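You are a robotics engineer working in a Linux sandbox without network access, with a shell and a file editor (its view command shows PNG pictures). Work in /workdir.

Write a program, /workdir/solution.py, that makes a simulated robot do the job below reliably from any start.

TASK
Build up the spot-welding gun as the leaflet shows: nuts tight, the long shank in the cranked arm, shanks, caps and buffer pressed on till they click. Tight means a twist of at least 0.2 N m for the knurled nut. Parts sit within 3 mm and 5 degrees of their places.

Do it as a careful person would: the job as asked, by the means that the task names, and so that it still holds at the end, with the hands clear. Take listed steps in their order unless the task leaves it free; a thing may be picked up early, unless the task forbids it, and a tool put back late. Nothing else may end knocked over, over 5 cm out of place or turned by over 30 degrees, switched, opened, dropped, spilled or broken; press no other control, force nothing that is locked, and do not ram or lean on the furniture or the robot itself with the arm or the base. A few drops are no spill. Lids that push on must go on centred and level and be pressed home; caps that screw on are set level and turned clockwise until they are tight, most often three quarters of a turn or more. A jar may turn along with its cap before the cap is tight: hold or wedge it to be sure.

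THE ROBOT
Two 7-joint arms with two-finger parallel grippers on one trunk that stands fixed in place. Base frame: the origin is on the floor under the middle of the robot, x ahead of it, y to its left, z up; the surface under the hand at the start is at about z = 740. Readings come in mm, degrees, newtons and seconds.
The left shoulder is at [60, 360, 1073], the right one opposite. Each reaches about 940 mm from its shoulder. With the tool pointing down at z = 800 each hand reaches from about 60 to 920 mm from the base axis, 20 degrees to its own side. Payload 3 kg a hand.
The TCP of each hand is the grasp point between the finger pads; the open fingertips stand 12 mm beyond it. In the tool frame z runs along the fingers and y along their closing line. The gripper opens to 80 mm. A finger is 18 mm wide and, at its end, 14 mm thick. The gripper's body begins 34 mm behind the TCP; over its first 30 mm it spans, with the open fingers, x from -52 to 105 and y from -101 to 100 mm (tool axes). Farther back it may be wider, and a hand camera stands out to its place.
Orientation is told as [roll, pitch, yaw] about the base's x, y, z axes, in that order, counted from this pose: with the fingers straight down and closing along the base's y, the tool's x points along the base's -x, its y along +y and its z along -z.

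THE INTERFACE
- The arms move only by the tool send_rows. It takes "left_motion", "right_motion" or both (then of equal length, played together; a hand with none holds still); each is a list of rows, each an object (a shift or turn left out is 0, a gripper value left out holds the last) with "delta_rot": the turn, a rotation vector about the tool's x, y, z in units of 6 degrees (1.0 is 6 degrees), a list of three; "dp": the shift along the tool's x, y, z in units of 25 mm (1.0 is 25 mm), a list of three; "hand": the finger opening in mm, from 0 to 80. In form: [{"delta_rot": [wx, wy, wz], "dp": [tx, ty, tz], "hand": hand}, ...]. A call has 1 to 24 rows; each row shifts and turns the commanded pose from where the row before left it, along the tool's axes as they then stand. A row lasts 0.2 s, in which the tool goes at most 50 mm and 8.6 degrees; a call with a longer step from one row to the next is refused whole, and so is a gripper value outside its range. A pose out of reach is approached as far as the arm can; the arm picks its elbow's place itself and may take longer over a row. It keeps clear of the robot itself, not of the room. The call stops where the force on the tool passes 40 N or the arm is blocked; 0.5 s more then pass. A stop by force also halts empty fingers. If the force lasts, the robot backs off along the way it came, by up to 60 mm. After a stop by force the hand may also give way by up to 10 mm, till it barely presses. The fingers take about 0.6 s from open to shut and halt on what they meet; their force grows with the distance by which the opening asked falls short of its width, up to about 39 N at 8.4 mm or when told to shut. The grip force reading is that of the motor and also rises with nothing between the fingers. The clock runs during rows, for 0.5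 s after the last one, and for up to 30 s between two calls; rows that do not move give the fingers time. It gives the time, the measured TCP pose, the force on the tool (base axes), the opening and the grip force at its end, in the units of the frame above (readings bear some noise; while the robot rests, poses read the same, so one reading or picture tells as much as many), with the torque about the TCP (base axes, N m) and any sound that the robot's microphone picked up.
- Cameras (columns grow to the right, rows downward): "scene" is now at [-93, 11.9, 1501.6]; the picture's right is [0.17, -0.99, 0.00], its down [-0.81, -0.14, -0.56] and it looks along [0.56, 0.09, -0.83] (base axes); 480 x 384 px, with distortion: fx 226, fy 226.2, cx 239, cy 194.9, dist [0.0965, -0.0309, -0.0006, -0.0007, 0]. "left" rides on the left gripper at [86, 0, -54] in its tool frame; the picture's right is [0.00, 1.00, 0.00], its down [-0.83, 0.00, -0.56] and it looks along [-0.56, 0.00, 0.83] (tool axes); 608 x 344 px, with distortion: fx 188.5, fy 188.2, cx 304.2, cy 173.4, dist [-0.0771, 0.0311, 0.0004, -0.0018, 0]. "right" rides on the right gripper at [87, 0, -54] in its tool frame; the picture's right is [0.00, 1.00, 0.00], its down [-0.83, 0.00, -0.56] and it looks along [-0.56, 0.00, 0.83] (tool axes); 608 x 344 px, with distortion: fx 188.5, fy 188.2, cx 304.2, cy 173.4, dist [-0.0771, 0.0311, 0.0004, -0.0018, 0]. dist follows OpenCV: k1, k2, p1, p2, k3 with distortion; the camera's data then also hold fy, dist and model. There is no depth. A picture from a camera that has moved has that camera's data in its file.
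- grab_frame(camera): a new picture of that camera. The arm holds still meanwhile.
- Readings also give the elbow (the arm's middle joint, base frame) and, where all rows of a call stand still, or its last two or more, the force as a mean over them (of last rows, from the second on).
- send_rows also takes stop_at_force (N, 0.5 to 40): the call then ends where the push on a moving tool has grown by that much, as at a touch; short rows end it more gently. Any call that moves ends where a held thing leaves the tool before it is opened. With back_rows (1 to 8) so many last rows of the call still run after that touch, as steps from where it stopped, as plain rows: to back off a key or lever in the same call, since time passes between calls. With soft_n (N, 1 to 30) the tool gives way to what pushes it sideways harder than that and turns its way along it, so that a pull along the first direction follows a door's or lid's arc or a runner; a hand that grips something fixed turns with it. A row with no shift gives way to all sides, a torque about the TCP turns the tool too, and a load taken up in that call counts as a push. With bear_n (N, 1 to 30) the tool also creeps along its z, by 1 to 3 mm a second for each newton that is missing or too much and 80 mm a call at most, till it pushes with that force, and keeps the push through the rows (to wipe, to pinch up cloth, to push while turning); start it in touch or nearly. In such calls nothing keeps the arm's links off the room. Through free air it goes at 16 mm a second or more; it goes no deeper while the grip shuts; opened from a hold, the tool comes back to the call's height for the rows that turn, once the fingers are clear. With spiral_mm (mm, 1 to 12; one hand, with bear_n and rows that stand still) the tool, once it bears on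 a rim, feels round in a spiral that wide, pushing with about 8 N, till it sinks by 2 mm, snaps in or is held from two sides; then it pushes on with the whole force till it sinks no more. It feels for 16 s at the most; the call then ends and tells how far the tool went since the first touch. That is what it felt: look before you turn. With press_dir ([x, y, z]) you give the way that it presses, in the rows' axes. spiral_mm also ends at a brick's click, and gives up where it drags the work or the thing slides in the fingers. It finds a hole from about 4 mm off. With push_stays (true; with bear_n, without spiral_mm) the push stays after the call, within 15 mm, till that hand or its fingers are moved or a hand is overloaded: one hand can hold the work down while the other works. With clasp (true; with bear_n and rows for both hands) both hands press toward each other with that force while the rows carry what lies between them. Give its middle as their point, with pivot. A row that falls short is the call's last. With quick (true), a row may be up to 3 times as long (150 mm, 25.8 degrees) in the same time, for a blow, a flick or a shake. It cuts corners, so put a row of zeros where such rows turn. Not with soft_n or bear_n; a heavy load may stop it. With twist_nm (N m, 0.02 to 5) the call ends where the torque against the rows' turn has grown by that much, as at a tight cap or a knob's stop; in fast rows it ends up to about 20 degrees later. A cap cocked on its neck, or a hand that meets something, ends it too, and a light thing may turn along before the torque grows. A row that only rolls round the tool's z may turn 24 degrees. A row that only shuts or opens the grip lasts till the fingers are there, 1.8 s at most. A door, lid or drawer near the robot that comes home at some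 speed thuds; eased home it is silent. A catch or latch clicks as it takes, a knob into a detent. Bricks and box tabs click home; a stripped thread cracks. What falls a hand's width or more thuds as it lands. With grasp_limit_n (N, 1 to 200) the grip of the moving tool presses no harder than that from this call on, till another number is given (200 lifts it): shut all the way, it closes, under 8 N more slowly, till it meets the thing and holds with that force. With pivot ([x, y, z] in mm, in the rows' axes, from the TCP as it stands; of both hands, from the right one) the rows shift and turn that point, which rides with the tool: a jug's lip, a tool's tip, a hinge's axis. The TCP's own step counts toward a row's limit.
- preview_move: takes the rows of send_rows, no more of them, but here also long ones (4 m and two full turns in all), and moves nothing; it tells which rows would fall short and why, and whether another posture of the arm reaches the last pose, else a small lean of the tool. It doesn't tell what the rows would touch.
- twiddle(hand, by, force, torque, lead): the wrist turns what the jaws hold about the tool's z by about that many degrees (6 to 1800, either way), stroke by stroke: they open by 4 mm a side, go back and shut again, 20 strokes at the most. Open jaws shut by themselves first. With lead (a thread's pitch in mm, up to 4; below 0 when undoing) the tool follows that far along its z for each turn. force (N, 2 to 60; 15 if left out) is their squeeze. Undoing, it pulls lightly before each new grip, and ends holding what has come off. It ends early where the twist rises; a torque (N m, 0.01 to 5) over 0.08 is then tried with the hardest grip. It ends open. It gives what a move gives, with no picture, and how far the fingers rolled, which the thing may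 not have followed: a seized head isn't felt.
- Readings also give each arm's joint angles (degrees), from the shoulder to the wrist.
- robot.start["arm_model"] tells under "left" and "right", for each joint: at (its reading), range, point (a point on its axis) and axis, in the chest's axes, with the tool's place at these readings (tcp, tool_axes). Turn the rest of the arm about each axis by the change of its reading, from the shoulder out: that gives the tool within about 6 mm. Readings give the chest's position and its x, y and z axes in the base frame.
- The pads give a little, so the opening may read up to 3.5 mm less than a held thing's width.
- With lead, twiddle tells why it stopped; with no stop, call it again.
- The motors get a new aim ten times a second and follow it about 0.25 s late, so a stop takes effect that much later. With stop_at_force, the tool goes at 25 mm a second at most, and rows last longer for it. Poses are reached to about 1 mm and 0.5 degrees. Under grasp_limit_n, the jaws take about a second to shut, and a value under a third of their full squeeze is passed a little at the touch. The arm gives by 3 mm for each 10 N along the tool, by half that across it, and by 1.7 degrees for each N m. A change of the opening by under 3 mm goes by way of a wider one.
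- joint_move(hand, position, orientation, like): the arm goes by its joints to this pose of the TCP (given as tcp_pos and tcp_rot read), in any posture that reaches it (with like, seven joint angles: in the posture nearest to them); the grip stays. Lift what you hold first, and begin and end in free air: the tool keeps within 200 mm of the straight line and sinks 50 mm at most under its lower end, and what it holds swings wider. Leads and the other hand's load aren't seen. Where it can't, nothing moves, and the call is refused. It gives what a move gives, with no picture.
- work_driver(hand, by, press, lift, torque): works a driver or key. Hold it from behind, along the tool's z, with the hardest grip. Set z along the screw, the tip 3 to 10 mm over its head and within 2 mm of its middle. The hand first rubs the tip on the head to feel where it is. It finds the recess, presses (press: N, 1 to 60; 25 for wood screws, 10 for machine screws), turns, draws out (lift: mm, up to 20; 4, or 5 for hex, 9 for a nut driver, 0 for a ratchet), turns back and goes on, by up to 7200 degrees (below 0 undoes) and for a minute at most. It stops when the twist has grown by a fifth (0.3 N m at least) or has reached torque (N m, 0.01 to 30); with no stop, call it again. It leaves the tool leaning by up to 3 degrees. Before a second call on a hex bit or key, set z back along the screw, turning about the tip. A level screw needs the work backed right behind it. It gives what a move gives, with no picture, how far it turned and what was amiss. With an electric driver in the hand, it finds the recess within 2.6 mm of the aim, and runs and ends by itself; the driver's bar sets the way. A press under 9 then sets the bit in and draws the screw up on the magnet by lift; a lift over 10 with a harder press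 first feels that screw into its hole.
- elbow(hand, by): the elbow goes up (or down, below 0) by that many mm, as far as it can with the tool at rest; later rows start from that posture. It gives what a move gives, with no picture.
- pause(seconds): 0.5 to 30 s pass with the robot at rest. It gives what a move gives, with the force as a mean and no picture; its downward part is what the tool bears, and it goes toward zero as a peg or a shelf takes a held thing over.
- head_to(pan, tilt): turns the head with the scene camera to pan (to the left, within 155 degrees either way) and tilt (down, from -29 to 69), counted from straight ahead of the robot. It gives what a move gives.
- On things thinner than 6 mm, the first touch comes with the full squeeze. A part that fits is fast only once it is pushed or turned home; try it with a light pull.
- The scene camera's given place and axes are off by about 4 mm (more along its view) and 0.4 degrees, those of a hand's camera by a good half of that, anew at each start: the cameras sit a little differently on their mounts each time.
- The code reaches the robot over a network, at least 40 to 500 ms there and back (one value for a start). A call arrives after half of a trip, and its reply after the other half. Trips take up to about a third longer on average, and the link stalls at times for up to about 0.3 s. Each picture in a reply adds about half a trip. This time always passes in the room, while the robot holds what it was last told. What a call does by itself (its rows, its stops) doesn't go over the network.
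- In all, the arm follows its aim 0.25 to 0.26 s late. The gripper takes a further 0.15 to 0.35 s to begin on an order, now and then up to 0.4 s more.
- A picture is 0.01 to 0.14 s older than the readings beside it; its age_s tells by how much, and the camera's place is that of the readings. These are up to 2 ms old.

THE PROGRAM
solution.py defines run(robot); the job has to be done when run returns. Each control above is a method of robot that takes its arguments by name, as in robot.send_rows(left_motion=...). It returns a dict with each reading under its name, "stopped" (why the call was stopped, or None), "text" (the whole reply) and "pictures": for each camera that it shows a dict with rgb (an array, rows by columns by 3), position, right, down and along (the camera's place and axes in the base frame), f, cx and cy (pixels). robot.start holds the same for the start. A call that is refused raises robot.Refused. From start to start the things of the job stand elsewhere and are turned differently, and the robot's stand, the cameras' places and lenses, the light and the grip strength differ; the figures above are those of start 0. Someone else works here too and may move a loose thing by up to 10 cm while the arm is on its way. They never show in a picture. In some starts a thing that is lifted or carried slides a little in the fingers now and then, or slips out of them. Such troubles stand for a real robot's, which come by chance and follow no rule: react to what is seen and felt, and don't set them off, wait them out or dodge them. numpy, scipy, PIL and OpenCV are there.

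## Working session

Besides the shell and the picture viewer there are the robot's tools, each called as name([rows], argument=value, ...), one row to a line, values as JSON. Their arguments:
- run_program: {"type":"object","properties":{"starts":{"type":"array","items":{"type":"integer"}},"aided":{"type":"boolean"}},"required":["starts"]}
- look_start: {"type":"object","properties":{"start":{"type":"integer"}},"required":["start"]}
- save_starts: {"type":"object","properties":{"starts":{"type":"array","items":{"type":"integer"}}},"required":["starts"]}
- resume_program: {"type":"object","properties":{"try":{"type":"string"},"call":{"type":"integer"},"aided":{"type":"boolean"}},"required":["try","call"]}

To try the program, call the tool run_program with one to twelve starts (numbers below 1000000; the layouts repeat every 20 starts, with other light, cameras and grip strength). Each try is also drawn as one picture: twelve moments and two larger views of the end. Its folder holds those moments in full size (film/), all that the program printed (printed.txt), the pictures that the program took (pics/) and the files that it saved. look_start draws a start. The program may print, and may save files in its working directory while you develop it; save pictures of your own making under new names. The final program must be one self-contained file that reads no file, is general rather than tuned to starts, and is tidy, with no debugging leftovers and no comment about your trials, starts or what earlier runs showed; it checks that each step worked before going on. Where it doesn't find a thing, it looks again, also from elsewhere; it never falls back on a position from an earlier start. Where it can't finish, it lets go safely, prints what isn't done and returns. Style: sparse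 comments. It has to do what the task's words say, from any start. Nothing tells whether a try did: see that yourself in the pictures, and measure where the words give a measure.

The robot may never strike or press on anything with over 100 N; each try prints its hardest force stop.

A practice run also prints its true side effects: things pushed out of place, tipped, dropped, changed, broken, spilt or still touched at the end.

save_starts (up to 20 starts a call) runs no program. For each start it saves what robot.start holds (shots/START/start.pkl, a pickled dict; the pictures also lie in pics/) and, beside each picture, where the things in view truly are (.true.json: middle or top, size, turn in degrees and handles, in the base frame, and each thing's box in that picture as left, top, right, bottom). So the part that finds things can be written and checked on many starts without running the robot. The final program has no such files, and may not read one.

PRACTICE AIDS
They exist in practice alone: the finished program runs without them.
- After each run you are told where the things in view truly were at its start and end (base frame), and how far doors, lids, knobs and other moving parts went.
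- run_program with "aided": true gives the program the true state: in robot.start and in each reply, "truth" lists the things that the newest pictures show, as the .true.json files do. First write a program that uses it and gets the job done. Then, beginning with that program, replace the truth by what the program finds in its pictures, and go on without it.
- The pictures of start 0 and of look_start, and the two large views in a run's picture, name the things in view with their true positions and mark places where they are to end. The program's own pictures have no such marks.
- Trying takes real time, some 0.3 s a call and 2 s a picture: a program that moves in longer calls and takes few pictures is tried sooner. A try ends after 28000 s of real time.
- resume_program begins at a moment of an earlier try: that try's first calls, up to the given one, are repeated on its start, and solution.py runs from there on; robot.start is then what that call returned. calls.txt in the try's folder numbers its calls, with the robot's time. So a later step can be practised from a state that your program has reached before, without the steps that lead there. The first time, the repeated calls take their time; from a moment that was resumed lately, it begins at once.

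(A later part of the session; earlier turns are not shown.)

```bash
cd /workdir && cat src/b_model.py && cat src/d_arm.py && ls
```

```text
# ---------------------------------------------------------------- the things on the bench
# Gun frame: origin on the bench under the pivot post, x toward the transformer, y toward the cylinder.
# Each part goes to its place along its own -z.

STUDS = {'clamp': (-6, -100, 81), 'pivot': (0, 0, 86), 'post': (64, 0, 86), 'terminal': (38, -54, 75)}
CRANK_STUD = (-59.5, 32)
LINK = (8, 62)
FAR_LUG = (-97.7, 85.9)
PEG = (-44, 67)

GUN = Shape([
    Solid(box(-145.5, 169.5, -122, 87, 0, 9), 'steel'),
    Solid(box(-62, 165.5, -117, 83.2, 8, 20.5, 10), 'steel'),
    Solid(box(84, 161, -114, -36, 19, 72, 4), 'steel', edges=False),
    Solid(box(-40, 84.5, -113, -87.3, 19, 35), 'copper'),
    Solid(box(25, 84.5, -66.8, -41.3, 19, 55), 'copper'),
    Solid(box(-50, -34.2, -57.8, -40.2, 19, 55.3), 'white'),
    Solid(box(-135.9, -120.1, -109, -91.2, 8, 37.3), 'white'),
    Solid(box(-135.9, -120.1, 27, 44.8, 8, 37.3), 'white'),
    Solid(post(*LINK, 10.7, 35, 44.3), 'steel'),
    Solid(rod((17, 62, 39), (60, 62, 39), 4), 'steel', edges=False),
    Solid(box(59, 161, 44, 80, 19, 61), 'black', edges=False),
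    *[Solid(post(x, 0, 14.7, 19, 29.8), 'steel') for x in (0, 64)],
    *[Solid(post(x, 0, 6, 29, 71), 'steel') for x in (0, 64)],
    *[Solid(post(x, y, 3.8, 31, z), 'steel', edges=False) for x, y, z in STUDS.values()],
    *[Solid(post(x, -100, 3, 31, 66), 'steel', edges=False) for x in (-28, 16)],
    Solid(post(*PEG, 3, 19, 47.5), 'steel', edges=False),
    *[Solid(post(-133.5, y, 7, 8, 14), 'steel', edges=False) for y in (-61, -1)],
], [outline_mark([(100.8, -93.9, 72.8), (147, -93.9, 72.8), (147, -53.8, 72.8), (100.8, -53.8, 72.8)]),
    hole((*LINK, 44.3), 4.7)])

GUN_SPACE = Solid(box(-195, 170, -122, 87, 0, 90), edges=False)

CRADLES = (-72, -24, 24, 72)
TRAY = Shape([
    Solid(box(-95, 95, -94, 94, 0, 8), 'white'),
    *[Solid(box(x + dx - 1.2, x + dx + 1.2, -84, -37, 7, 11), 'steel', edges=False) for x in CRADLES for dx in (-7, 7)],
    *[Solid(post(x, y, r, 7, z), 'steel', edges=False) for x, y, r, z in
      ((-67, 66, 5.5, 20), (-67, 66, 9, 15), (0, 66, 5.5, 24), (67, 66, 5, 24), (-67, 4, 3.5, 20), (67, 4, 3, 14), (0, 4, 7, 28))],
])

LEAFLET = Shape([Solid([(x, y, z) for x in (-212, 212) for y, z in ((0, 0), (162, 263), (230, 0))])])


def bush_shape(flange, body, bore_r, height):
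    return Shape([Solid(post(0, 0, flange, height - 4, height), 'copper'), Solid(post(0, 0, body, 0, height - 3), 'copper')],
                 bore(0, 0, bore_r, 0, height))


def shank_shape(body):
    return Shape([Solid(lathe((4.3, 0), (5.5, 2), (5.6, 16)), 'copper'), Solid(post(0, 0, 8, 15.3, 15.3 + body), 'copper'),
                  Solid(lathe((5.5, 15 + body), (5.4, 21 + body), (4.3, 22.7 + body)), 'copper')])


def three_holes(height):
    return [rim for x, r in ((-22, 3.8), (0, 5), (22, 3.8)) for rim in bore(x, 0, r, 0, height)]


def shunt_shape():
    path = [(-33, 0), (-55, 0), (-70, 1.5), (-82.5, 6), (-91.5, 14.5), (-96.5, 27), (-97.7, 40), (-97.7, 53)]
    solids = [box(-23, 11.7, -10.8, 10.8, 0, 4.2, 3), box(-108.5, -86.9, 62.9, 97.6, 0, 4.2, 3),
              rod((-19, 0, 7), (-33.5, 0, 7), 7.3), rod((-97.7, 67, 7), (-97.7, 52.5, 7), 7.3)]
    for a, b in zip(np.array(path), path[1:]):
        solids.append(rod((*(a - unit(b - a)), 7), (*(b + unit(b - a)), 7), 6.7))
    return Shape([Solid(s, 'copper') for s in solids], bore(0, 0, 4.8, 0, 4.2) + bore(*FAR_LUG, 4.8, 0, 4.2))


SHAPES = {
    'straight arm': Shape([Solid(box(-32.7, 32.7, -12, 12, 0, 20, 2.5), 'copper'),
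                           Solid(rod((-157, 0, 10), (-32, 0, 10), 8), 'copper'),
                           Solid(box(-180, -156.4, -12, 12, 0, 20), 'copper')],
                          three_holes(20) + [hole((-168.2, 12, 10), 6, Y)]),
    'clamp plate': Shape([Solid(box(-33, 33, -12, 12, 0, 10, 2.5), 'black')], three_holes(10)),
    'nut': Shape([Solid(post(0, 0, 12.6, 5, 14.6), 'brass'), Solid(post(0, 0, 8, 0, 6), 'brass')], bore(0, 0, 4.9, 0, 14.6)),
    'buffer': Shape([Solid(lathe((9, 0), (9, 17), (7, 19)), 'black')], [hole((0, 0, 0), 3.6, -Z), hole((0, 0, 19), 7)]),
    'washer': Shape([Solid(post(0, 0, 17, 0, 4.8), 'copper')], bore(0, 0, 6.8, 0, 4.8)),
    'sleeve': Shape([Solid(post(0, 0, 9.8, 0, 30), 'grey')], bore(0, 0, 6.6, 0, 30)),
    'cranked arm': Shape([Solid(prism(np.vstack([circle(0, 0, 18.7), circle(-64.8, 36, 14)]), 0, 20), 'silver'),
                          Solid(prism(np.vstack([circle(0, 0, 12.4), circle(*LINK, 12.4)]), 10, 20), 'silver'),
                          Solid(rod((-163, 36, 10), (-66, 36, 10), 8), 'copper'),
                          Solid(box(-186, -162.4, 24, 48, 0, 20), 'copper'),
                          Solid(post(*CRANK_STUD, 3.8, 19, 40), 'steel')],
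                         bore(0, 0, 9.6, 0, 20) + bore(*LINK, 6.5, 10, 20) + [hole((-174.2, 24, 10), 6, -Y)]),
    'large bush': bush_shape(15, 8.7, 6.4, 24),
    'small bush': bush_shape(10, 5.7, 4.5, 14),
    'pin': Shape([Solid(post(0, 0, 9, 27.5, 38), 'red'), Solid(post(0, 0, 3.9, 0, 28), 'steel')]),
    'side plate': Shape([Solid(prism(np.vstack([circle(-32, 0, 16), circle(32, 0, 16)]), 0, 9.8), 'green')],
                        bore(-32, 0, 6.5, 0, 9.8) + bore(32, 0, 6.5, 0, 9.8)),
    'shunt': shunt_shape(),
    'short shank': shank_shape(14.6),
    'long shank': shank_shape(28),
    'cap': Shape([Solid(lathe((8, 0), (8, 13), (7.4, 16.5), (5.8, 19.7), (3, 22.3)), 'copper')], [hole((0, 0, 0), 5.8, -Z)]),
}


def finger_solids(gap):
    solids = []
    for side in (-1, 1):
        def section(half, inner, outer, z):
            return [(x, side * (gap / 2 + y), z) for x in (-half, half) for y in (inner, outer)]
        solids.append(section(9, 0, 14, 12) + section(9, 0, 15, -5))
        solids.append(section(9, 6, 15, -4) + section(10.5, 12, 27, -30) + section(10.5, 12, 27, -35))
        solids.append(section(10.5, 0, 27, -26) + section(10.5, 0, 27, -35))
    return [Solid(np.array(s, float), edges=False) for s in solids]


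HAND_BODY = [Solid(s, edges=False) for s in (
    np.vstack([box(-19, 19, -90, 90, -35, -34), box(-24, 24, -103, 103, -55, -50), box(-32, 32, -103, 103, -130, -100)]),
    box(-52.5, -20, -17, 17, -78, -40),
    np.array([(x, y, z) for y in (-16, 16) for x, z in ((20, -84), (20, -106), (74, -58), (96, -45), (112, -68), (92, -86))]),
    post(0, 0, 62, -300, -125),
)]


# ---------------------------------------------------------------- the arms

DOWN = turn(Y, 180)
FULL_GRIP = 200
CAMERA = np.array([86.0, 0, -54])
SIGHT = np.array([-0.37, 0, 0.93])


def tool_pose(position, yaw=0, pitch=0, roll=0):
    return shift(position) @ turn(Z, yaw) @ turn(X, roll) @ turn(Y, pitch) @ DOWN


@functools.cache
def hand_shape(gap):
    return Shape(finger_solids(gap) + HAND_BODY[:1])


@functools.cache
def hand_bulk(gap):
    return Bulk([(s, np.eye(4)) for s in (finger_solids(gap) if gap is not None else []) + HAND_BODY])


def eased(pose, step):
    """Poses along a way, slow at both ends and at most a step or 8 degrees apart."""
    probe = [pose(t) for t in np.linspace(0, 1, 9)]
    steps = [inv(a) @ b for a, b in zip(probe, probe[1:])]
    n = int(8 * max(max(norm(s[:3, 3]) / step, norm(rotvec(s)) / 8) for s in steps)) + 1
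    shares = np.cumsum([0.5] + [1] * (n - 1) + [0.5]) / n if n > 1 else [1]
    return [pose(t) for t in shares]


def straight(A, B, step):
    return eased(lambda t: between(A, B, t), step)


class Arm:
    def __init__(self, robot, name, sounds):
        self.robot, self.name, self.sounds = robot, name, sounds
        self.side = 1 if name == 'left' else -1
        self.shoulder = np.array(robot.start['chest position']) + (60, 360 * self.side, 0)
        self.mount, self.bias = np.eye(4), np.zeros(3)
        self.offsets = []
        self.balance = None
        self.parked = False
        self.load = None
        self.mishaps = []
        self.note(robot.start)
        self.aim, self.rest = self.pose, self.force

    def note(self, reply):
        self.reply = reply
        self.pose = shift(reply[self.name + '_tcp_pos'] + self.bias)
        self.pose[:3, :3] = Rotation.from_euler('xyz', reply[self.name + '_tcp_rot'], degrees=True).as_matrix() @ DOWN[:3, :3]
        self.gap = reply[self.name + '_finger_gap']
        self.force = np.array(reply[self.name + '_force'])
        self.joints = np.array(reply[self.name + '_joint angles'])
        self.sounds += re.findall('snap|pop', str(reply.get('heard')))
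        return reply

    @property
    def lost_load(self):
        return self.load is not None and self.gap < self.load.width - 5

    @property
    def elbow_sag(self):
        """How far the elbow has swung out of the upright plane through shoulder and wrist."""
        normal = unit(np.cross(Z, apply(self.pose, -207 * Z) - self.shoulder))
        return abs((self.reply[self.name + '_elbow'] - self.shoulder) @ normal)

    def rebase(self, offset, views):
        """Shifts this arm's readings, so that both arms agree on where things are."""
        self.bias = self.bias + offset
        self.aim, self.pose = shift(offset) @ self.aim, shift(offset) @ self.pose
        for view in views:
            view.T, view.tool = shift(offset) @ view.T, shift(offset) @ view.tool
            view.masks = [(shape, view.tool) for shape, _ in view.masks]

    def call(self, control, **arguments):
        self.note(getattr(self.robot, control)(hand=self.name, **arguments))
        self.aim = self.pose
        return self.reply

    def raise_elbow(self):
        with contextlib.suppress(self.robot.Refused):
            self.call('elbow', by=200)

    def posture(self, T):
        """With the elbow up: the wrist's distance from the shoulder, its level part, and the hand's bend and roll."""
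        ahead, side, axis = T[:3, :3].T
        flange = T[:3, 3] - 207 * axis - self.shoulder
        forearm, rounds = flange * (1, 1, 0), []
        for _ in range(3):
            back = forearm @ axis * axis - forearm
            back /= math.hypot(*back, 1e-6)
            x, y, z = (flange + 88 * back).tolist()
            distance, level = math.hypot(x, y, z), math.hypot(x, y, 1e-6)
            d = min(max(distance, 70), 719)
            dip = math.acos((d * d + 392.8 ** 2 - 326.6 ** 2) / (2 * d * 392.8)) + 0.211 - math.atan2(z, level)
            forearm = np.array([math.cos(dip) * x / level, math.cos(dip) * y / level, -math.sin(dip)])
            rounds.append((level, math.degrees(-forearm @ back)))
        return distance, *rounds[0], wrap(math.degrees(math.atan2(side @ back, ahead @ back)) + 45 * self.side) - 45 * self.side

    def strain(self, T):
        """0 for an easy pose, up to 1 at the limits of the arm; above 1 it is out of reach."""
        distance, level, bend, roll = self.posture(T)
        return max(0, (distance - 622) / 93, (290 - level) / 72, (8 - bend) / 22, (abs(roll + 45 * self.side) - 110) / 38)

    def awkwardness(self, T):
        """A cost for a rolled wrist, and for poses like those in which something went wrong before."""
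        alike = sum(norm(T[:3, 3] - M[:3, 3]) < 20 and np.trace(T[:3, :3].T @ M[:3, :3]) > 2.8 for M in self.mishaps)
        return 0.3 * (self.posture(T)[3] / 90) ** 2 + 3 * alike

    def polar(self, T):
        """Radius and heading from the shoulder, and the hand's yaw, counted so that the wrist can follow it."""
        d = T[:3, 3] - self.shoulder
        yaw = heading(T[:3, 1]) - 90
        return np.array([norm(d[:2]), heading(d), heading(d) + wrap(yaw - heading(d) + 45 * self.side) - 45 * self.side])

    def arc(self, A, B, inward=0):
        """The tool's poses on a swing about the shoulder, as a function of the share of the way."""
        a, b = self.polar(A), self.polar(B)
        A0, B0 = turn(Z, -a[2]) @ A, turn(Z, -b[2]) @ B

        def pose(t):
            radius, bearing, yaw = a + t * (b - a) - (inward * np.sin(np.pi * t), 0, 0)
            T = turn(Z, yaw) @ between(A0, B0, t)
            T[:2, 3] = apply(turn(Z, bearing), radius * X)[:2] + self.shoulder[:2]
            return T
        return pose

    def send(self, path, gap=None, **options):
        """Plays one row for each tool pose of the path, and tells whether the hand followed to the end."""
        for i in range(0, len(path), 24):
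            rows = []
            for T in path[i:i + 24]:
                step = inv(self.aim) @ T
                rows.append({'dp': (step[:3, 3] / 25).round(5).tolist(), 'delta_rot': (rotvec(step) / 6).round(5).tolist()})
                if gap is not None:
                    rows[-1]['hand'] = float(np.clip(gap, 0, 80))
                self.aim = T
            self.note(self.robot.send_rows(**{self.name + '_motion': rows}, **options))
            if self.reply['stopped'] or apart(self.aim, self.pose) > 16:
                self.aim = self.pose
                return False
        # Rows are relative, so the reckoned command has to be kept near the readings.
        if 'twist_nm' not in options:
            self.aim = between(self.aim, self.pose, 1 if apart(self.aim, self.pose) > 5 else 0.35)
        return True

    def line(self, goal, step=30, gap=None, **options):
        return self.send(straight(self.aim, goal, step), gap, **options)

    def nudge(self, offset, **options):
        return self.line(shift(offset) @ self.aim, **options)

    def inch(self, *offsets):
        """Makes a short step for each offset, rests, and gives the mean force at rest, less the tare."""
        path = [shift(offset) @ self.aim for offset in np.cumsum(offsets or [0 * Z], 0)]
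        self.send(path + 2 * path[-1:])
        return self.force - self.rest

    def tare(self):
        self.inch()
        self.rest = self.force

    def ease(self, within=2):
        """Gives way till it hardly pushes."""
        for _ in range(6):
            if norm(self.force - self.rest) > within:
                self.inch(np.clip(0.17 * (self.force - self.rest), -3, 3))

    def press(self, offset, force):
        """Creeps by the offset. Tells whether it met that force, or a click, on the way."""
        goal, direction, heard, push = self.pose[:3, 3] + offset, unit(offset), len(self.sounds), 0
        for _ in range(30):
            left = (goal - self.pose[:3, 3]) @ direction
            if left < 0.4:
                break
            push = -self.inch(min(left, 0.7 if push > 1.5 else 1.3) * direction) @ direction
            if push > force or self.sounds[heard:]:
                return True
        return False

    def squeeze(self, force, gap=0):
        self.send([self.aim] * 5, gap, grasp_limit_n=force)

    def feel(self, offset, force=5, pace=3):
        """Goes by the offset or up to a touch, and tells how much of the way is left. A touch has to recur to count."""
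        goal = shift(offset) @ self.aim
        for _ in range(4):
            before = self.pose[:3, 3]
            if self.line(goal, pace, stop_at_force=force):
                return 0
            left = (goal[:3, 3] - self.pose[:3, 3]) @ unit(np.asarray(offset, float))
            if left < 1.5 or norm(self.pose[:3, 3] - before) < 2:
                break
        return left

    def settle(self, goal, within=0.4, point=(0, 0, 0), axis=Z):
        """Steps on until the readings, not only the command, put the tool's point at the goal across the axis."""
        for _ in range(6):
            error, angle = apply(goal, point) - apply(self.pose, point), rotvec(goal @ inv(self.pose))
            if norm(error - 0.7 * (error @ axis) * axis) < within and norm(angle) < within:
                break
            self.line(shift(0.7 * error) @ turned_about(self.aim, apply(self.aim, point), angle, 0.7))

    def grip(self, gap):
        for _ in range(3):
            if self.send([self.aim] * 2, gap) or self.gap > gap - 2 > 0:
                break

    def look(self):
        pic = self.robot.grab_frame(camera=self.name)['pictures'][self.name]
        view = View({**pic, 'position': pic['position'] + self.bias}, self.mount)
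        self.offsets.append(inv(view.given) @ self.pose)
        # The camera's place is steadier than the tool's reading, so the tool's pose is taken from it.
        offset = shift(np.median([T[:3, 3] for T in self.offsets], 0))
        offset[:3, :3] = Rotation.from_matrix([T[:3, :3] for T in self.offsets]).mean().as_matrix()
        view.tool = view.given @ offset
        view.masks = [(hand_shape(round(self.gap) + 1), view.tool)]
        view.arm, view.balance = self, self.balance
        return view
__pycache__
acc.py
acc2.py
ba.py
bak
build.sh
c1.py
c2.py
c3.py
cal0.pkl
ch.py
com.py
com2.py
dev.py
drops.py
dry.py
fake.py
fix.pkl
g1.py
g2.py
g3.py
g4.py
g5.py
hook.py
lay.py
lg.py
m.py
mc.py
mc0.txt
mc1.txt
o0
o0.old
o1
o1.old
pics
plan_view.py
plot.py
post.py
pr.py
prof.out
replay.out
replay.py
runs
rv.py
shots
solution.py
sp.py
src
start0
sub.py
sv.py
t.py
tl.py
top.py
tr.py
up.py
v
x1.py
x2.py
x3.py
x4.py
x5.py
x6.py
x7.py
x8.py
x9.py
xh.py
xlib.py
```

```bash
cd /workdir && cat src/k_steps.py src/m_job.py src/n_hands.py src/f_move.py && cat hook.py && cat lg.py && cat build.sh
```

```text
# ---------------------------------------------------------------- the leaflet's steps

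# The part, what it sits on, its pose there, the heights over that seat at which it has to find a hole or a stud,
# and how it is made fast.
Step = collections.namedtuple('Step', 'name host seat gates fixing', defaults=[None])
SOCKETS = {'straight arm': shift(-168.2, -3.3, 10) @ turn(X, -90), 'cranked arm': shift(-174.2, 39.3, 10) @ turn(X, 90)}
STEPS = [
    Step('straight arm', 'gun', at(-6, -100, 35), (46, 31)),
    Step('clamp plate', 'gun', at(-6, -100, 55), (26, 11)),
    Step('nut', 'gun', at(-6, -100, 65), (16,), 'screw'),
    Step('buffer', 'gun', at(*PEG, 34.5), (13,), 'click'),
    Step('washer', 'gun', at(0, 0, 30), (56, 41)),
    Step('sleeve', 'gun', at(64, 0, 30), (56, 41)),
    Step('cranked arm', 'gun', at(0, 0, 35), (51, 36)),
    Step('large bush', 'gun', at(0, 0, 35), (51, 36, 20)),
    Step('small bush', 'cranked arm', at(*LINK, 10), (10,)),
    Step('pin', 'cranked arm', at(*LINK, -4), (28, 13.3)),
    Step('side plate', 'gun', at(32, 0, 60), (26, 11)),
    Step('nut', 'gun', at(0, 0, 70), (16,), 'screw'),
    Step('nut', 'gun', at(64, 0, 70), (16,), 'screw'),
    Step('shunt', 'cranked arm', at(38, -54, 20), (20,)),
    Step('nut', 'gun', at(38, -54, 59.2), (16,), 'screw'),
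    Step('nut', 'cranked arm', at(*CRANK_STUD, 24.2), (16,), 'screw'),
    Step('short shank', 'straight arm', SOCKETS['straight arm'], (15.3,), 'click'),
    Step('long shank', 'cranked arm', SOCKETS['cranked arm'], (15.3,), 'click'),
    Step('cap', 'straight arm', SOCKETS['straight arm'] @ shift(0, 0, 29.6), (7.5,), 'click'),
    Step('cap', 'cranked arm', SOCKETS['cranked arm'] @ shift(0, 0, 42.9), (7.5,), 'click'),
]
KIT = [step.name for step in STEPS]
MOUNTING = {step.name: step for step in STEPS}
ELECTRODE = {'short shank', 'long shank', 'cap'}


def choose(bench, arms, parts, target):
    """What to do next to bring one of the parts to the target: ('fit' or 'relay', grip), ('drag', part, ...) or None."""
    best = np.inf, None
    options = {part: grips(bench, arms, part) for part in parts}
    for part in sorted(parts, key=lambda p: -p.pose[2, 2] * 500 + norm(p.centre - target[:3, 3])):
        cost, grip = plan_direct(bench, part, options[part], target, best[0] - 0.5)
        best = least(best, (cost, ('fit', grip)))
    for part in parts:
        if best[0] > 5:
            options[part] = with_eased(bench, part, options[part])
            cost, grip = plan_direct(bench, part, options[part], target, best[0])
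            best = least(best, (cost, ('fit', grip)))
        if best[0] > 9:
            cost, grip = plan_relay(bench, arms, part, options[part], target)
            best = least(best, (cost + 4, ('relay', grip)))
        if best[0] > 9 and grip_cost(bench, arms, part) > 6:
            cost, *drag = plan_drag(bench, arms, part)
            best = least(best, (cost + 6 + 11 * (part.name in ROUND), ('drag', part, *drag)))
    return best


# ---------------------------------------------------------------- getting about and keeping track

# Points of the gun frame to look at: x, y, z, the camera's distance and its swing round the point.
CALIBRATION_LOOKS = {
    'left': [(-20, -40, 35, 250, 0), (-20, -60, 35, 165, 60), (20, -20, 35, 190, -65), (-60, 0, 35, 175, 170)],
    'right': [(120, -40, 35, 250, 0), (60, -70, 35, 170, -55), (180, 0, 35, 200, 70), (300, 0, 35, 170, -170)],
}
SURVEY_LOOKS = {
    'left': [(-230, 90, 0, 230, 0), (-450, 80, 0, 240, 0), (-470, -150, 0, 240, 0), (-250, -150, 0, 230, 0), (-40, -210, 0, 230, 0)],
    'right': [(240, 150, 0, 220, 0), (450, 130, 0, 230, 0), (480, -80, 0, 230, 0), (330, -60, 0, 190, 0), (430, -270, 0, 230, 0),
              (260, -230, 0, 220, 0), (100, -190, 0, 220, 0)],
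}


class Unfinished(Exception):
    pass


class Station:
    """The two arms, and what they have seen of the bench."""

    def __init__(self, robot):
        self.robot, self.sounds = robot, []
        self.arms = [Arm(robot, name, self.sounds) for name in ('left', 'right')]
        self.bench = None
        self.sides = itertools.cycle((0, 30, -30))

    @property
    def clicks(self):
        return self.sounds.count('snap') - self.sounds.count('pop')

    def park(self, arm):
        goal = tool_pose((310, 540 * arm.side, 1040), -10 * arm.side)
        if not arm.parked:
            arm.parked = self.go(arm, goal) if self.bench else arm.send(eased(arm.arc(arm.aim, goal), 42))

    def travel(self, arm, goal, gap=None):
        """Takes the arm to the goal, with the other out of the way. Without a gap the fingers stay as they are."""
        self.park(self.arms[arm is self.arms[0]])
        arm.parked = False
        return self.go(arm, goal, gap)

    def go(self, arm, goal, gap=None):
        for failed in (False, True):
            rise, onward = route(self.bench, arm, goal, max(arm.gap, gap or 0))
            if not arm.send(rise):
                break
            if arm.elbow_sag > 65 and not arm.lost_load:
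                arm.raise_elbow()
            if failed or abs(arm.joints[2]) > 80 or abs(arm.joints[4]) > 100:
                self.unwind(arm)
                onward = sum(route(self.bench, arm, goal, max(arm.gap, gap or 0)), [])
            if not arm.lost_load and arm.send(onward, gap):
                return apart(arm.aim, goal) < 3 or arm.line(goal)
            if arm.lost_load:
                return False
        arm.mishaps.append(goal)
        return False

    def unwind(self, arm):
        """Takes the arm high up and, by its joints, into its usual posture."""
        arm.line(at_height(arm.aim, 1120))
        if arm.pose[2, 3] > 1060 and not arm.lost_load:
            with contextlib.suppress(self.robot.Refused):
                arm.call('joint_move', position=[340, 540 * arm.side, 1120], orientation=[0, 0, -10 * arm.side],
                         like=[-33 * arm.side, -35, 0, 145, 0, 70, -43 * arm.side])
            arm.raise_elbow()

    def look_at(self, arm, point, distance, swing=0):
        pose = vantage(self.bench, arm, point, distance, swing)[1]
        return [arm.look()] if pose is not None and self.travel(arm, pose, 80) else []

    def tour(self, arm, looks, extra_swing=0):
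        return [view for *point, distance, swing in looks
                for view in self.look_at(arm, apply(self.bench.gun, point), distance, swing + extra_swing)]

    def look_round(self, point, distance, swings):
        def cost(arm):
            return vantage(self.bench, arm, point, distance)[0] + arm.parked / 2 + norm(point - arm.shoulder) / 300

        for arm in sorted(self.arms, key=cost):
            views = [view for swing in swings for view in self.look_at(arm, point, distance, swing)]
            if views:
                break
        return views

    def survey(self):
        for arm in self.arms:
            self.park(arm)
        scene = View(self.robot.grab_frame(camera='scene')['pictures']['scene'])
        scene.balance = bench_colour([scene])
        self.bench = Bench(*find_fixtures([scene]))
        bench, views = self.bench, []
        for arm in self.arms[::-1]:
            own = self.tour(arm, CALIBRATION_LOOKS[arm.name] + SURVEY_LOOKS[arm.name])
            arm.balance = bench_colour(own)
            for view in own:
                view.balance = arm.balance
            if not views:
                bench.gun, bench.tray = closer_pose(own, GUN_PROBES, bench.gun), closer_pose(own, TRAY_PROBES, bench.tray)
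            _, gun, tray = calibrate(own, bench.gun, bench.tray)
            arm.mount, gun, tray = calibrate(own, best_of_neighbours(own[:4], GUN, gun), tray, (4, 3, 2, 1.5, 1.5))
            if views:
                arm.rebase(bench.gun[:3, 3] - gun[:3, 3], own)
            else:
                bench.gun, bench.tray = gun, tray
            views += own
        bench.leaflet = fit(views, LEAFLET, closer_pose(views, LEAFLET_PROBES, bench.leaflet), (9, 9, 0, 0, 0, 3), (8, 5, 3, 2),
                            [(GUN, bench.gun)])
        bench.outline = bench_outline(views)
        bench.parts = identify(bench, views, KIT, bench.gun[:3, 3], 800)

    def missing(self):
        return list((collections.Counter(KIT) - collections.Counter(p.name for p in self.bench.parts)).elements())

    def review(self, views, centre, reach, sure):
        """Forgets the loose parts that are no longer where they were, and looks for all that are missing."""
        bench = self.bench
        loose, bench.parts = bench.loose(), [p for p in bench.parts if p.step]
        for view in views:
            view.expect(bench.things())
        for part in loose:
            near = [v for v in nearest_views(views, part.centre, 3) if norm(v.eye - part.centre) < 280]
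            if len(near) < 2 or refined(near, part.name, part.pose, 3)[1] > 0.3:
                bench.parts.append(part)
        if self.missing():
            for part in identify(bench, views, self.missing(), centre, reach, True, sure):
                part.just_found = part.strayed = True
                bench.parts.append(part)

    def search(self, name, point):
        """Looks for a missing part round the point, then ever wider."""
        count, side = self.missing().count(name), next(self.sides)
        views = self.look_round(point, 170, (side, side + 75, side - 75))
        self.review(views, point, 130, 0.5)
        if self.missing().count(name) == count:
            for angle in range(0, 360, 72):
                views += self.look_round(point + 110 * across(angle + side), 190, (angle / 2 - 72,))
            self.review(views, point, 240, 0.5)
        for swing in (0, 70):
            if self.missing().count(name) == count:
                for arm in self.arms:
                    views += self.tour(arm, SURVEY_LOOKS[arm.name] + CALIBRATION_LOOKS[arm.name][1:], swing)
                self.review(views, self.bench.gun[:3, 3], 800, 0)

    def find_again(self, part):
        self.bench.parts.remove(part)
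        self.search(part.name, np.r_[part.centre[:2], min(part.centre[2], BENCH_LEVEL + 35)])

    def glance(self, arm, without=None):
        return arm.look().expect(self.bench.things(without))

    def register(self, view, name, end_on=False):
        """Measures how the fitted arm of that name lies now. Seen along its socket, only a shift across it can be told."""
        if name != 'gun':
            host = self.bench.fitted(name)
            view.expect(self.bench.things(host))
            spread, swings = ((0.5, 0, 0, 0, 0, 0), (0,)) if end_on else ((0.5, 0.5, 0, 0, 0, 2), (0, -2.5, 2.5))
            poses = [fit([view], host.shape, host.pose @ turn(Z, a), spread, (7, 5, 3, 2, 1.5), about=host.pose) for a in swings]
            self.bench.move_host(host, max(poses, key=lambda T: edge_score([view], host.shape, T)[0]))


# ---------------------------------------------------------------- taking, sliding and setting down

HOVER = 45
# How freely a held part rolls, tips and swivels in the fingers.
WOBBLES = {'shunt': (5, 4, 5), 'cranked arm': (1.5, 3, 6)}


def gone_by(part, pose):
    return norm(apply(pose, part.shape.points) - apply(part.pose, part.shape.points)).max()


def approach(station, arm, part, tool, gap):
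    """Goes over a loose part and looks at it. Gives the tool's pose as corrected by the look, or None."""
    if not station.travel(arm, shift(0, 0, HOVER) @ tool, gap):
        arm.mishaps.append(tool)
        return None
    pose, quality = refined([station.glance(arm, part)], part.name, part.pose, 3)
    trusted, part.just_found = part.just_found, False
    if quality > 0.4 and gone_by(part, pose) < 6:
        pose = between(part.pose, pose, 0.35 if gone_by(part, pose) < 2.2 else 1)
        tool, part.pose = pose @ inv(part.pose) @ tool, pose
    elif not trusted:
        return station.find_again(part)
    return tool


def come_down(arm, tool, height=18):
    """Lowers the hand to the pose, true to the readings over the last stretch, and tells whether nothing was in the way."""
    over = shift(0, 0, height) @ tool
    if arm.feel(over[:3, 3] - arm.aim[:3, 3], 6, 5) > 3:
        return False
    arm.settle(over, 0.7)
    return arm.feel(tool[:3, 3] - arm.pose[:3, 3], 5) < 3


def take(station, grip):
    arm, part = grip.arm, grip.part
    tool = approach(station, arm, part, grip.tool, grip.opening)
    if tool is None:
        return False
    if come_down(arm, tool):
        arm.grip(0)
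        if -4.5 < arm.gap - grip.width < 3.5:
            view = station.glance(arm, part)
            off = inv(view.tool) @ tool
            pose = view.tool @ shift(off[0, 3], 0, off[2, 3]) @ turn(Y, rotvec(off)[1]) @ grip.held
            spread = (0.3, 1, 1.5, 0, 0, 0) if part.name in ROUND else (1.5, 1.5, 0.3, 0, 0, 3)
            seen = fit([view], part.shape, pose, spread, (4, 2.5, 1.5, 1.5), about=pose @ shift(part.shape.centre))
            grip.quality = match([view], part.shape, seen)
            part.pose = seen if grip.quality > 0.25 else pose
            grip.held, arm.load = inv(view.tool) @ part.pose, grip
            if arm.feel(10 * Z, 16, 5) < 3:
                return True
            arm.load = None
        arm.grip(grip.opening)
    arm.mishaps.append(tool)
    station.bench.empty_grabs.append(part.centre)
    arm.nudge(HOVER * Z)
    station.find_again(part)
    return False


def let_go(arm, room=7):
    grip, arm.load = arm.load, None
    grip.part.pose = arm.pose @ grip.held
    arm.grip(grip.width + room)
    arm.nudge(35 * Z)


def still_held(station, arm):
    """If the part has slipped out of the fingers, looks for it below."""
    if not arm.lost_load:
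        return True
    part, arm.load = arm.load.part, None
    part.pose = arm.pose @ shift(-part.shape.centre)
    station.find_again(part)
    return False


def check_hold(station, view, grip):
    """Measures how the part sits in the fingers now, and tells whether that is sure."""
    part, small = grip.part, grip.part.name in ROUND
    view.expect(station.bench.things(part))
    part.pose = view.tool @ grip.held
    pinch = at(*apply(view.tool, (0, 0, 7)), heading(view.tool[:3, 1]) - 90)
    roll, tip, swivel = (0, 2, 0) if small else WOBBLES.get(part.name, (1.5, 4, 1.5))
    in_sight = len(seen_edges(view, part.shape, part.pose))

    def tried(slide, angle):
        return shift(0, 0, -slide) @ pinch @ turn(Z if swivel > tip else Y, angle) @ inv(pinch) @ part.pose

    def fitted(slide, angle):
        pose = fit([view], part.shape, tried(slide, angle), (0.5, 0.5, 2.5, roll, tip, swivel), (5, 3, 2, 1.5), about=pinch)
        score, count = edge_score([view], part.shape, pose)
        score = score * min(count / (in_sight + 1), 1) - gone_by(part, pose) / 70 if small else match([view], part.shape, pose)
        return score - slide / 300 - min(abs(angle), 20) / 400, pose

    quality, pose = fitted(0, 0)
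    if quality < 0.8 * grip.quality:
        guesses = itertools.product((0, 3, 6, 10), range(-24, 25, 8) if small else range(-56, 57, 4))
        painted = paint_scorer([view], part.shape, part.pose, 25 if small else 200)
        guesses = sorted(guesses, key=lambda g: -painted(tried(*g)))
        quality, pose = max([(quality, pose)] + [fitted(*g) for g in guesses[:8] + [(3, 0), (6, 0)]], key=lambda o: o[0])
    if quality < 0.45 * grip.quality:
        return small
    if not small or gone_by(part, pose) > 1.5:
        part.pose, grip.held = pose, inv(view.tool) @ pose
    return True


def set_down(station, arm, target):
    """Puts the held part on a free spot, the right way up if it can, and looks how it came to lie."""
    grip, bench = arm.load, station.bench
    part = grip.part
    cost, pose, rest = best_set_down(bench, station.arms, grip, grip.held, target,
                                     lambda: min(onward_cost(bench, station.arms, part, target), 40))
    if pose is None:
        pose = rest = anywhere(bench, station.arms, grip)
    arrived = station.travel(arm, shift(0, 0, 22) @ pose @ inv(grip.held))
    if still_held(station, arm):
        arm.feel(-25 * Z if arrived else (BENCH_LEVEL - arm.pose[2, 3]) * Z, 3, 2)
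        let_go(arm, 12)
        station.find_again(part)


def slide(arm, move, pressing):
    """Goes along the bench, keeping up a light push if it is pressing. Gives the way that it made."""
    arm.tare()
    touched = not pressing or arm.press(-11 * Z, 4)
    start, count = arm.pose[:3, 3], int(norm(move) / 15) + 1
    for _ in range(count if touched else 0):
        if pressing:
            arm.inch(np.clip((arm.inch()[2] - 6) / 4, max(start[2] - 3 - arm.pose[2, 3], -1.5), 3) * Z)
        if not arm.nudge(move / count, step=4, stop_at_force=10):
            break
    made = (arm.pose[:3, 3] - start) * (1, 1, 0)
    arm.nudge(3 * Z if pressing else -2 * unit(move))
    return made


def drag(station, part, arm, tool, move, pressing):
    """Slides a part with the shut fingers, which press on its top or push it from behind."""
    tool, start = approach(station, arm, part, tool, 2), part.centre
    if tool is not None:
        if come_down(arm, shift(0, 0, 5 * pressing) @ tool, 12):
            part.pose = shift(slide(arm, move, pressing)) @ part.pose
        arm.nudge(HOVER * Z)
        station.find_again(part)
        if any(norm(other.centre - start) < 6 for other in station.bench.loose(part.name)):
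            arm.mishaps.append(tool)


def at_height(T, z):
    return shift(0, 0, z - T[2, 3]) @ T


def route(bench, arm, goal, gap):
    """A way up, and a way round and down to the goal, that keep the hand and its load clear of everything."""
    start, load = arm.aim, arm.load
    around = bench.obstacles(goal[:3, 3], 2000, load and load.part)
    moving = [(s, np.eye(4)) for s in finger_solids(gap) + HAND_BODY]
    moving = Bulk(moving + ([(s, load.held) for s in load.part.shape.solids] if load else []))
    best = -np.inf, None
    for height, inward in sorted(itertools.product((70, 100, 135, 170, 230, 320, 400), (0, 60, 120, -60)),
                                 key=lambda o: o[0] + 1.5 * abs(o[1])):
        A, B = (at_height(T, max(T[2, 3], BENCH_LEVEL + height)) for T in (start, goal))
        swing = eased(arm.arc(A, B, inward), 42)
        room = min(min(around.clearance(moving, T), moving.lowest(T) - BENCH_LEVEL - 15) for T in [A] + swing)
        room -= 100 * max(0, max(map(arm.strain, swing)) - max(0.9, arm.strain(start), arm.strain(goal)))
        if room > best[0]:
            rise = straight(start, A, 30) if A[2, 3] > start[2, 3] + 1 else []
            sink = straight(B, goal, 30) if B[2, 3] > goal[2, 3] + 1 else []
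            best = room, rise, swing + sink
        if room > 18:
            break
    return best[1:]


def vantage(bench, arm, point, distance, swing=0):
    """The cost and pose for a look at a point, from the shoulder's side or swung round from there."""
    wish = heading(point - arm.shoulder) + swing
    options = []
    for turned, pitch, farther in itertools.product(range(-180, 180, 30), (0, 15, 30), (0, 50)):
        T = tool_pose(point, wish + turned, pitch) @ shift(-CAMERA - (distance + farther) * SIGHT)
        options.append((2 * effort(arm, T) + abs(turned) / 60 + pitch / 20 + farther / 40, T))
    around = bench.obstacles(point, 500)
    for cost, T in sorted(options, key=lambda o: o[0]):
        if cost < np.inf and around.clearance(hand_bulk(80), T) > 20:
            eye = apply(T, CAMERA)
            if not GUN.blocks(apply(inv(bench.gun), eye), apply(inv(bench.gun), [point + 12 * Z]))[0] or point[2] > BENCH_LEVEL + 30:
                return cost, T
    return np.inf, None

import pickle,time,traceback,sys
np.set_printoptions(precision=1,suppress=True,linewidth=170)
LOG=open('log.txt','w'); T0=time.time(); SP=[None]; ITEMS={}; QUIET=[0]
def log(*a): print(*a,file=LOG,flush=True)
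def r1(v): return str(np.round(np.asarray(v,float),1).tolist()).replace(', ',' ')
class Spy:
    def __init__(s,r): s.r=r; s.start=r.start; s.Refused=r.Refused; s.n=0; s.pics=0; s.clock=0; SP[0]=s
    def __getattr__(s,name):
        def f(**k):
            o=getattr(s.r,name)(**k); s.n+=1
            if name!='grab_frame':
                h=k.get('hand') or ('left' if 'left_motion' in k else 'right'); s.clock=o['clock']
                extra={a:str(b)[:200] for a,b in o.items() if not a.startswith(('left','right','chest','head','text','pictures','clock','stops so','truth','stopped in','arm_model')) and b}
                extra.update({a:str(b)[:200] for a,b in o.items() if a.startswith(('the left','the right')) and b})
                log(f"    [{s.n}] {h[0]} {name if name!='send_rows' else len(k[h+'_motion'])} {({a:b for a,b in k.items() if 'motion' not in a and a not in('hand','press_dir')}) or ''} t{o['clock']} {o[h+'_tcp_pos']} r{o[h+'_tcp_rot']} F{o[h+'_force']} M{o[h+'_moment']} gap {o[h+'_finger_gap']} gf {o[h+'_gripper_force']} q{[round(q) for q in o[h+'_joint angles']]} {extra or ''}".replace(', ',' '))
            else: s.last=o['pictures'][k['camera']]; s.truth=o.get('truth') or []; s.truth=s.truth.get('things',[]) if isinstance(s.truth,dict) else s.truth
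            if name=='grab_frame' and k['camera']=='scene': pickle.dump(s.last,open(f'scene{s.n}.pkl','wb'))
            return o
        return f
_look=Arm.look
def look(self):
    v=_look(self); r=self.robot; r.pics+=1; v.number=r.pics; log(f'    [{r.n}] pic {r.pics} {self.name}')
    pic=dict(r.last); pic['rgb']=cv2.imencode('.jpg',np.asarray(pic['rgb'],np.uint8),[1,97,cv2.IMWRITE_JPEG_SAMPLING_FACTOR,cv2.IMWRITE_JPEG_SAMPLING_FACTOR_444])[1]
    b=ST[0].bench
    pickle.dump(dict(truth=r.truth,pic=pic,arm=self.name,tool=v.tool,gap=self.gap,mount=self.mount,bias=self.bias.copy(),balance=self.balance,bench=state(ST[0]) if b.outline else None),open(f'p{r.pics:03d}.pkl','wb'))
    return v
Arm.look=look
ST=[None]
def state(st): return dict(gun=st.bench.gun,tray=st.bench.tray,leaflet=st.bench.leaflet,outline=st.bench.outline.points,parts=[(p.name,p.pose,0,p.step is not None) for p in st.bench.parts],arms={a.name:(a.mount,a.bias,a.balance) for a in st.arms},load={a.name:(a.load.part.name,a.load.held) for a in st.arms if a.load})
def wrap_(owner,name,before=None,after=None,quiet=False):
    f=getattr(owner,name) if owner else globals()[name]
    def g(*a,**k):
        c=before(*a,**k) if before else None
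        QUIET[0]+=quiet
        try: o=f(*a,**k)
        finally: QUIET[0]-=quiet
        if after: after(o,c,*a,**k)
        return o
    if owner: setattr(owner,name,g)
    else: globals()[name]=g
def desc(g): return '%s%d/%d y%d'%(g.arm.name[0].upper(),np.degrees(np.arcsin(g.tool[2,0])),np.degrees(np.arcsin(g.tool[2,1])),heading(g.tool[:3,1])-90)
def tru(name,T):
    c=apply(T,SHAPES[name].centre); w=name.split()
    ts=[t for t in getattr(SP[0],'truth',[]) if 'centre' in t and all(x in t['name'].split() for x in w)]
    if not ts: return ''
    t=min(ts,key=lambda t:norm(t['centre']-c)); return ' <T%s t%d%s>'%(r1(t['centre']-c),t.get('tilt',0),'' if name in ROUND else ' y%.0f'%wrap(t['yaw']-heading(T[:3,0]),180))
def pd(p): return '%s %s t%d'%(p.name,r1(p.centre),angle_between(p.pose[:3,2],Z))+tru(p.name,p.pose)
def keep(views,name,T):
    for v in views: ITEMS.setdefault(v.number,[]).append((name,T,v.T))
    pickle.dump(ITEMS,open('items.pkl','wb'))
def _sv(o,c,st): pickle.dump(state(st),open('survey.pkl','wb')); log('SURVEY gun',r1(st.bench.gun[:3,3]),'missing',st.missing(),'cpu',round(time.process_time()))
wrap_(Station,'survey',lambda st:ST.__setitem__(0,st),_sv,True)
wrap_(None,'build',lambda st,s:log(f'STEP {[x is s for x in STEPS].index(True)} {s.name} t{SP[0].clock} pic{SP[0].pics}'))
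wrap_(None,'choose',lambda *a:time.process_time(),lambda o,c,*a:a[2] and log(' choose %.1f'%o[0],o[1] and o[1][0],o[1] and (desc(o[1][1])+' '+pd(o[1][1].part) if o[1][0]!='drag' else '%s %s %s '%(o[1][2].name,r1(o[1][4][:2]),o[1][5])+pd(o[1][1])),'%.0fs'%(time.process_time()-c)))
def _rf(o,c,views,name,T,doubt):
    if not QUIET[0]: keep(views,name,o[0]); log('  %s p%d q%.2f off'%(sys._getframe(2).f_code.co_name,views[0].number,o[1]),r1(apply(o[0],SHAPES[name].centre)-apply(T,SHAPES[name].centre)),'%.1f'%rotvec(o[0]@inv(T))[2],tru(name,o[0]))
wrap_(None,'refined',None,_rf)
wrap_(Station,'review',lambda st,*a:list(st.bench.parts),lambda o,c,st,views,*a:log(' !review',len(views),'last p%d'%(views[-1].number if views else 0),'forgot',[pd(p) for p in c if p not in st.bench.parts],'found',[pd(p) for p in st.bench.parts if p not in c],'missing',st.missing()),True)
wrap_(Station,'search',lambda st,n,p:log(' !search',n,r1(p)))
wrap_(Station,'travel',None,lambda o,c,st,a,g,*x:o or log(' !travel failed',a.name,r1(g[:3,3]),r1(a.pose[:3,3]),a.reply['stopped']))
def _rg(o,c,st,v,name,*a):
    if name!='gun':
        hp=st.bench.fitted(name).pose; h=inv(st.bench.gun)@hp; keep([v],name,hp)
        log('  register p%d'%v.number,'host %s %.1f'%(r1(h[:3,3]),heading(h[:3,0])),tru(name,hp))
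wrap_(Station,'register',None,_rg)
wrap_(Station,'unwind',lambda st,a:log(' !unwind',a.name,r1(a.joints)))
def _ch(o,c,st,v,g):
    d=inv(c)@g.held; keep([v],g.part.name,v.tool@g.held); m=norm(apply(g.held,g.part.shape.centre)-apply(c,g.part.shape.centre))
    log(' !hold' if not o or m>1.5 else '  hold','p%d'%v.number,o,r1(apply(g.held,g.part.shape.centre)-apply(c,g.part.shape.centre)),r1(rotvec(g.held@inv(c))),tru(g.part.name,v.tool@g.held))
wrap_(None,'check_hold',lambda st,v,g:g.held,_ch)
wrap_(None,'take',None,lambda o,c,st,g:log('  take gap %.1f/%.1f q%.2f'%(g.arm.gap,g.width,g.quality),tru(g.part.name,g.part.pose)) if o else log(' !take failed'))
wrap_(None,'bring',None,lambda o,c,st,a,s:o[0] is None and log(' !bring failed gap',a.gap))
def _po(o,c,a,s,pose,drop,firm):
    e=(inv(pose)@a.pose@a.load.held)[:3,3]
    log('  push' if o and not PECK else ' !push' if o else ' !push failed','calls',SP[0].n-c,'at',r1(e),'drop',drop,'misses',' '.join(PECK),a.sounds,'pitch %.0f'%angle_between(a.pose[:3,2],-Z)); PECK.clear(); POSE[0]=None
PECK=[]; POSE=[None]
def _pb(a,s,pose,*x): POSE[0]=pose; return SP[0].n
wrap_(None,'push_on',_pb,_po)
wrap_(None,'next_spot',None,lambda o,c,centre,m:PECK.append(r1(m[-1])))
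def _in(o,c,a,*offs):
    if POSE[0] is not None and a.load: log('    . at',r1((inv(POSE[0])@a.pose@a.load.held)[:3,3]),'F',r1(o@POSE[0][:3,:3]),a.sounds or '')
REST=[0]
wrap_(Arm,'inch',None,_in)
def _hs(o,c,views,shape,seat,top):
    name=next(n for n in SHAPES if SHAPES[n] is shape)
    if not QUIET[0]: keep(views,name,o[1]); log('  seen' if len(views)==1 else ' !seen',[v.number for v in views],'h%.1f q%.2f'%((inv(seat)@o[1])[2,3],o[0]),tru(name,seat))
wrap_(None,'height_seen',None,_hs)
wrap_(None,'lies_true',lambda *a:SP[0].n,lambda o,c,*a:log(' !not true') if not o else SP[0].n-c>1 and log('  trued'))
wrap_(None,'press_down',None,lambda o,c,st,p,f:log(' !press',p.name,st.sounds))
GAPS=[]
wrap_(Arm,'squeeze',None,lambda o,c,a,f,*x:GAPS.append('%d:%.1f%s'%(f,a.gap,a.reply.get('heard') and '*' or '')))
wrap_(None,'pinch',lambda *a:GAPS.clear(),lambda o,c,st,p,s:log('  pinch' if o else ' !pinch failed',' '.join(GAPS),st.sounds))
wrap_(None,'reseat',lambda *a:GAPS.clear(),lambda o,c,st,p:log(' !reseat',p.name,' '.join(GAPS),st.sounds))
wrap_(None,'slide',None,lambda o,c,a,m,p:log('  slid',r1(o),'of',r1(m)))
wrap_(None,'check_pin',lambda st:log('STEP 20 check'))
wrap_(Arm,'raise_elbow',lambda a:log('  elbow sag %.0f'%a.elbow_sag))
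wrap_(None,'swing_crank',lambda st:SP[0].n,lambda o,c,st:log('  swing calls',SP[0].n-c))
wrap_(None,'make_fast',None,lambda o,c,st,a,p,s:log('  fast' if o else ' !not fast',st.sounds))
TURN=[]
def _rt(o,c,a,yaw,pace=23,**k):
    if k: TURN.append('%d%s'%(c-a.polar(a.pose)[2],('' if o else '*')+('' if pace>3 else '#%.2f'%a.reply[a.name+'_moment'][2])))
wrap_(None,'roll_to',lambda a,*x,**k:a.polar(a.aim)[2],_rt)
wrap_(None,'tighten',lambda *a:TURN.clear(),lambda o,c,*a:log('  tighten' if o else ' !tighten failed',o and o.name,sum(int(t.split('*')[0].split('#')[0]) for t in TURN),' '.join(TURN[-4:]),len(TURN)))
wrap_(None,'set_down',lambda *a:log(' !set_down'))
_run=run
def run(robot):
    r=Spy(robot)
    try: _run(r)
    except Exception: log(traceback.format_exc()); print(traceback.format_exc()[-600:])
    log(*s)
"python lg.py RUNPREFIX [a] : trouble lines only;  python lg.py RUN STEP [v] : one step in full"
import sys,glob,re
fs=sorted(glob.glob(f'/workdir/runs/{sys.argv[1]}*/log.txt'))
for f in fs:
    L=open(f).read().split('\n'); step=None; shown=None; a=sys.argv[2:]
    if a and a[0][0].isdigit():
        ks=[int(x) for x in a[0].split(',')]
        for l in L:
            if l.startswith('STEP'): step=int(l.split()[1])
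            if step in ks and (not l.startswith('    ') or a[1:]==['v'] and l[4]=='[' or a[1:]==['i'] and l[4]=='.'):
                l=re.sub(r"the force on the tool changed by as much as was asked[^\"]*","touch",l).replace("; the commanded pose is now the measured one","")
                print(re.sub(r"'stopped': .stopped in ","",l)[:330])
        continue
    print('==',f.split('/')[-2])
    tb=False
    for l in L:
        if l.startswith('STEP'): step=l
        tb=(tb or l.startswith('Traceback')) and not l.startswith('END')
        if tb: continue
        if l.startswith((' !','SURVEY','END')) or (l.startswith(' choose') and ' fit ' not in l) or (a and not l.startswith(('    ','STEP'))):
            if step!=shown and not l.startswith('END'): print(step); shown=step
            print(l[:230])
    if any(l.startswith('Traceback') for l in L): print('\n'.join([l for l in L if l.strip()][-8:-1]))
    if not any(l.startswith('END') for l in L): print('... at',step)
cat src/[a-y]_*.py > solution.py; [ "$1" = final ] || cat hook.py $1 >> solution.py; python -m py_compile solution.py && wc -l solution.py
```

```bash
cd /workdir; ls runs runs/017 | head -60
```

```text
runs:
002_start5
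003_start0
004_start0
005_start0
006_start0
007_start0
008_start0
009_start0
009_start2
009_start5
009_start7
010_start1
010_start10
010_start11
010_start3
010_start4
010_start6
010_start8
010_start9
011_start0
011_start1
011_start4
011_start6
012_start12
012_start13
012_start14
012_start15
012_start16
012_start17
012_start18
012_start19
013_start10
013_start12
013_start14
013_start15
013_start17
013_start19
013_start5
013_start9
014_start0
015_start21
015_start22
015_start23
015_start24
015_start25
015_start27
015_start29
015_start30
015_start33
015_start38
015_start39
016_start23
016_start24
016_start30
016_start33
017_start40
017_start41
017_start42
017_start43ls: cannot access 'runs/017': No such file or directory
```

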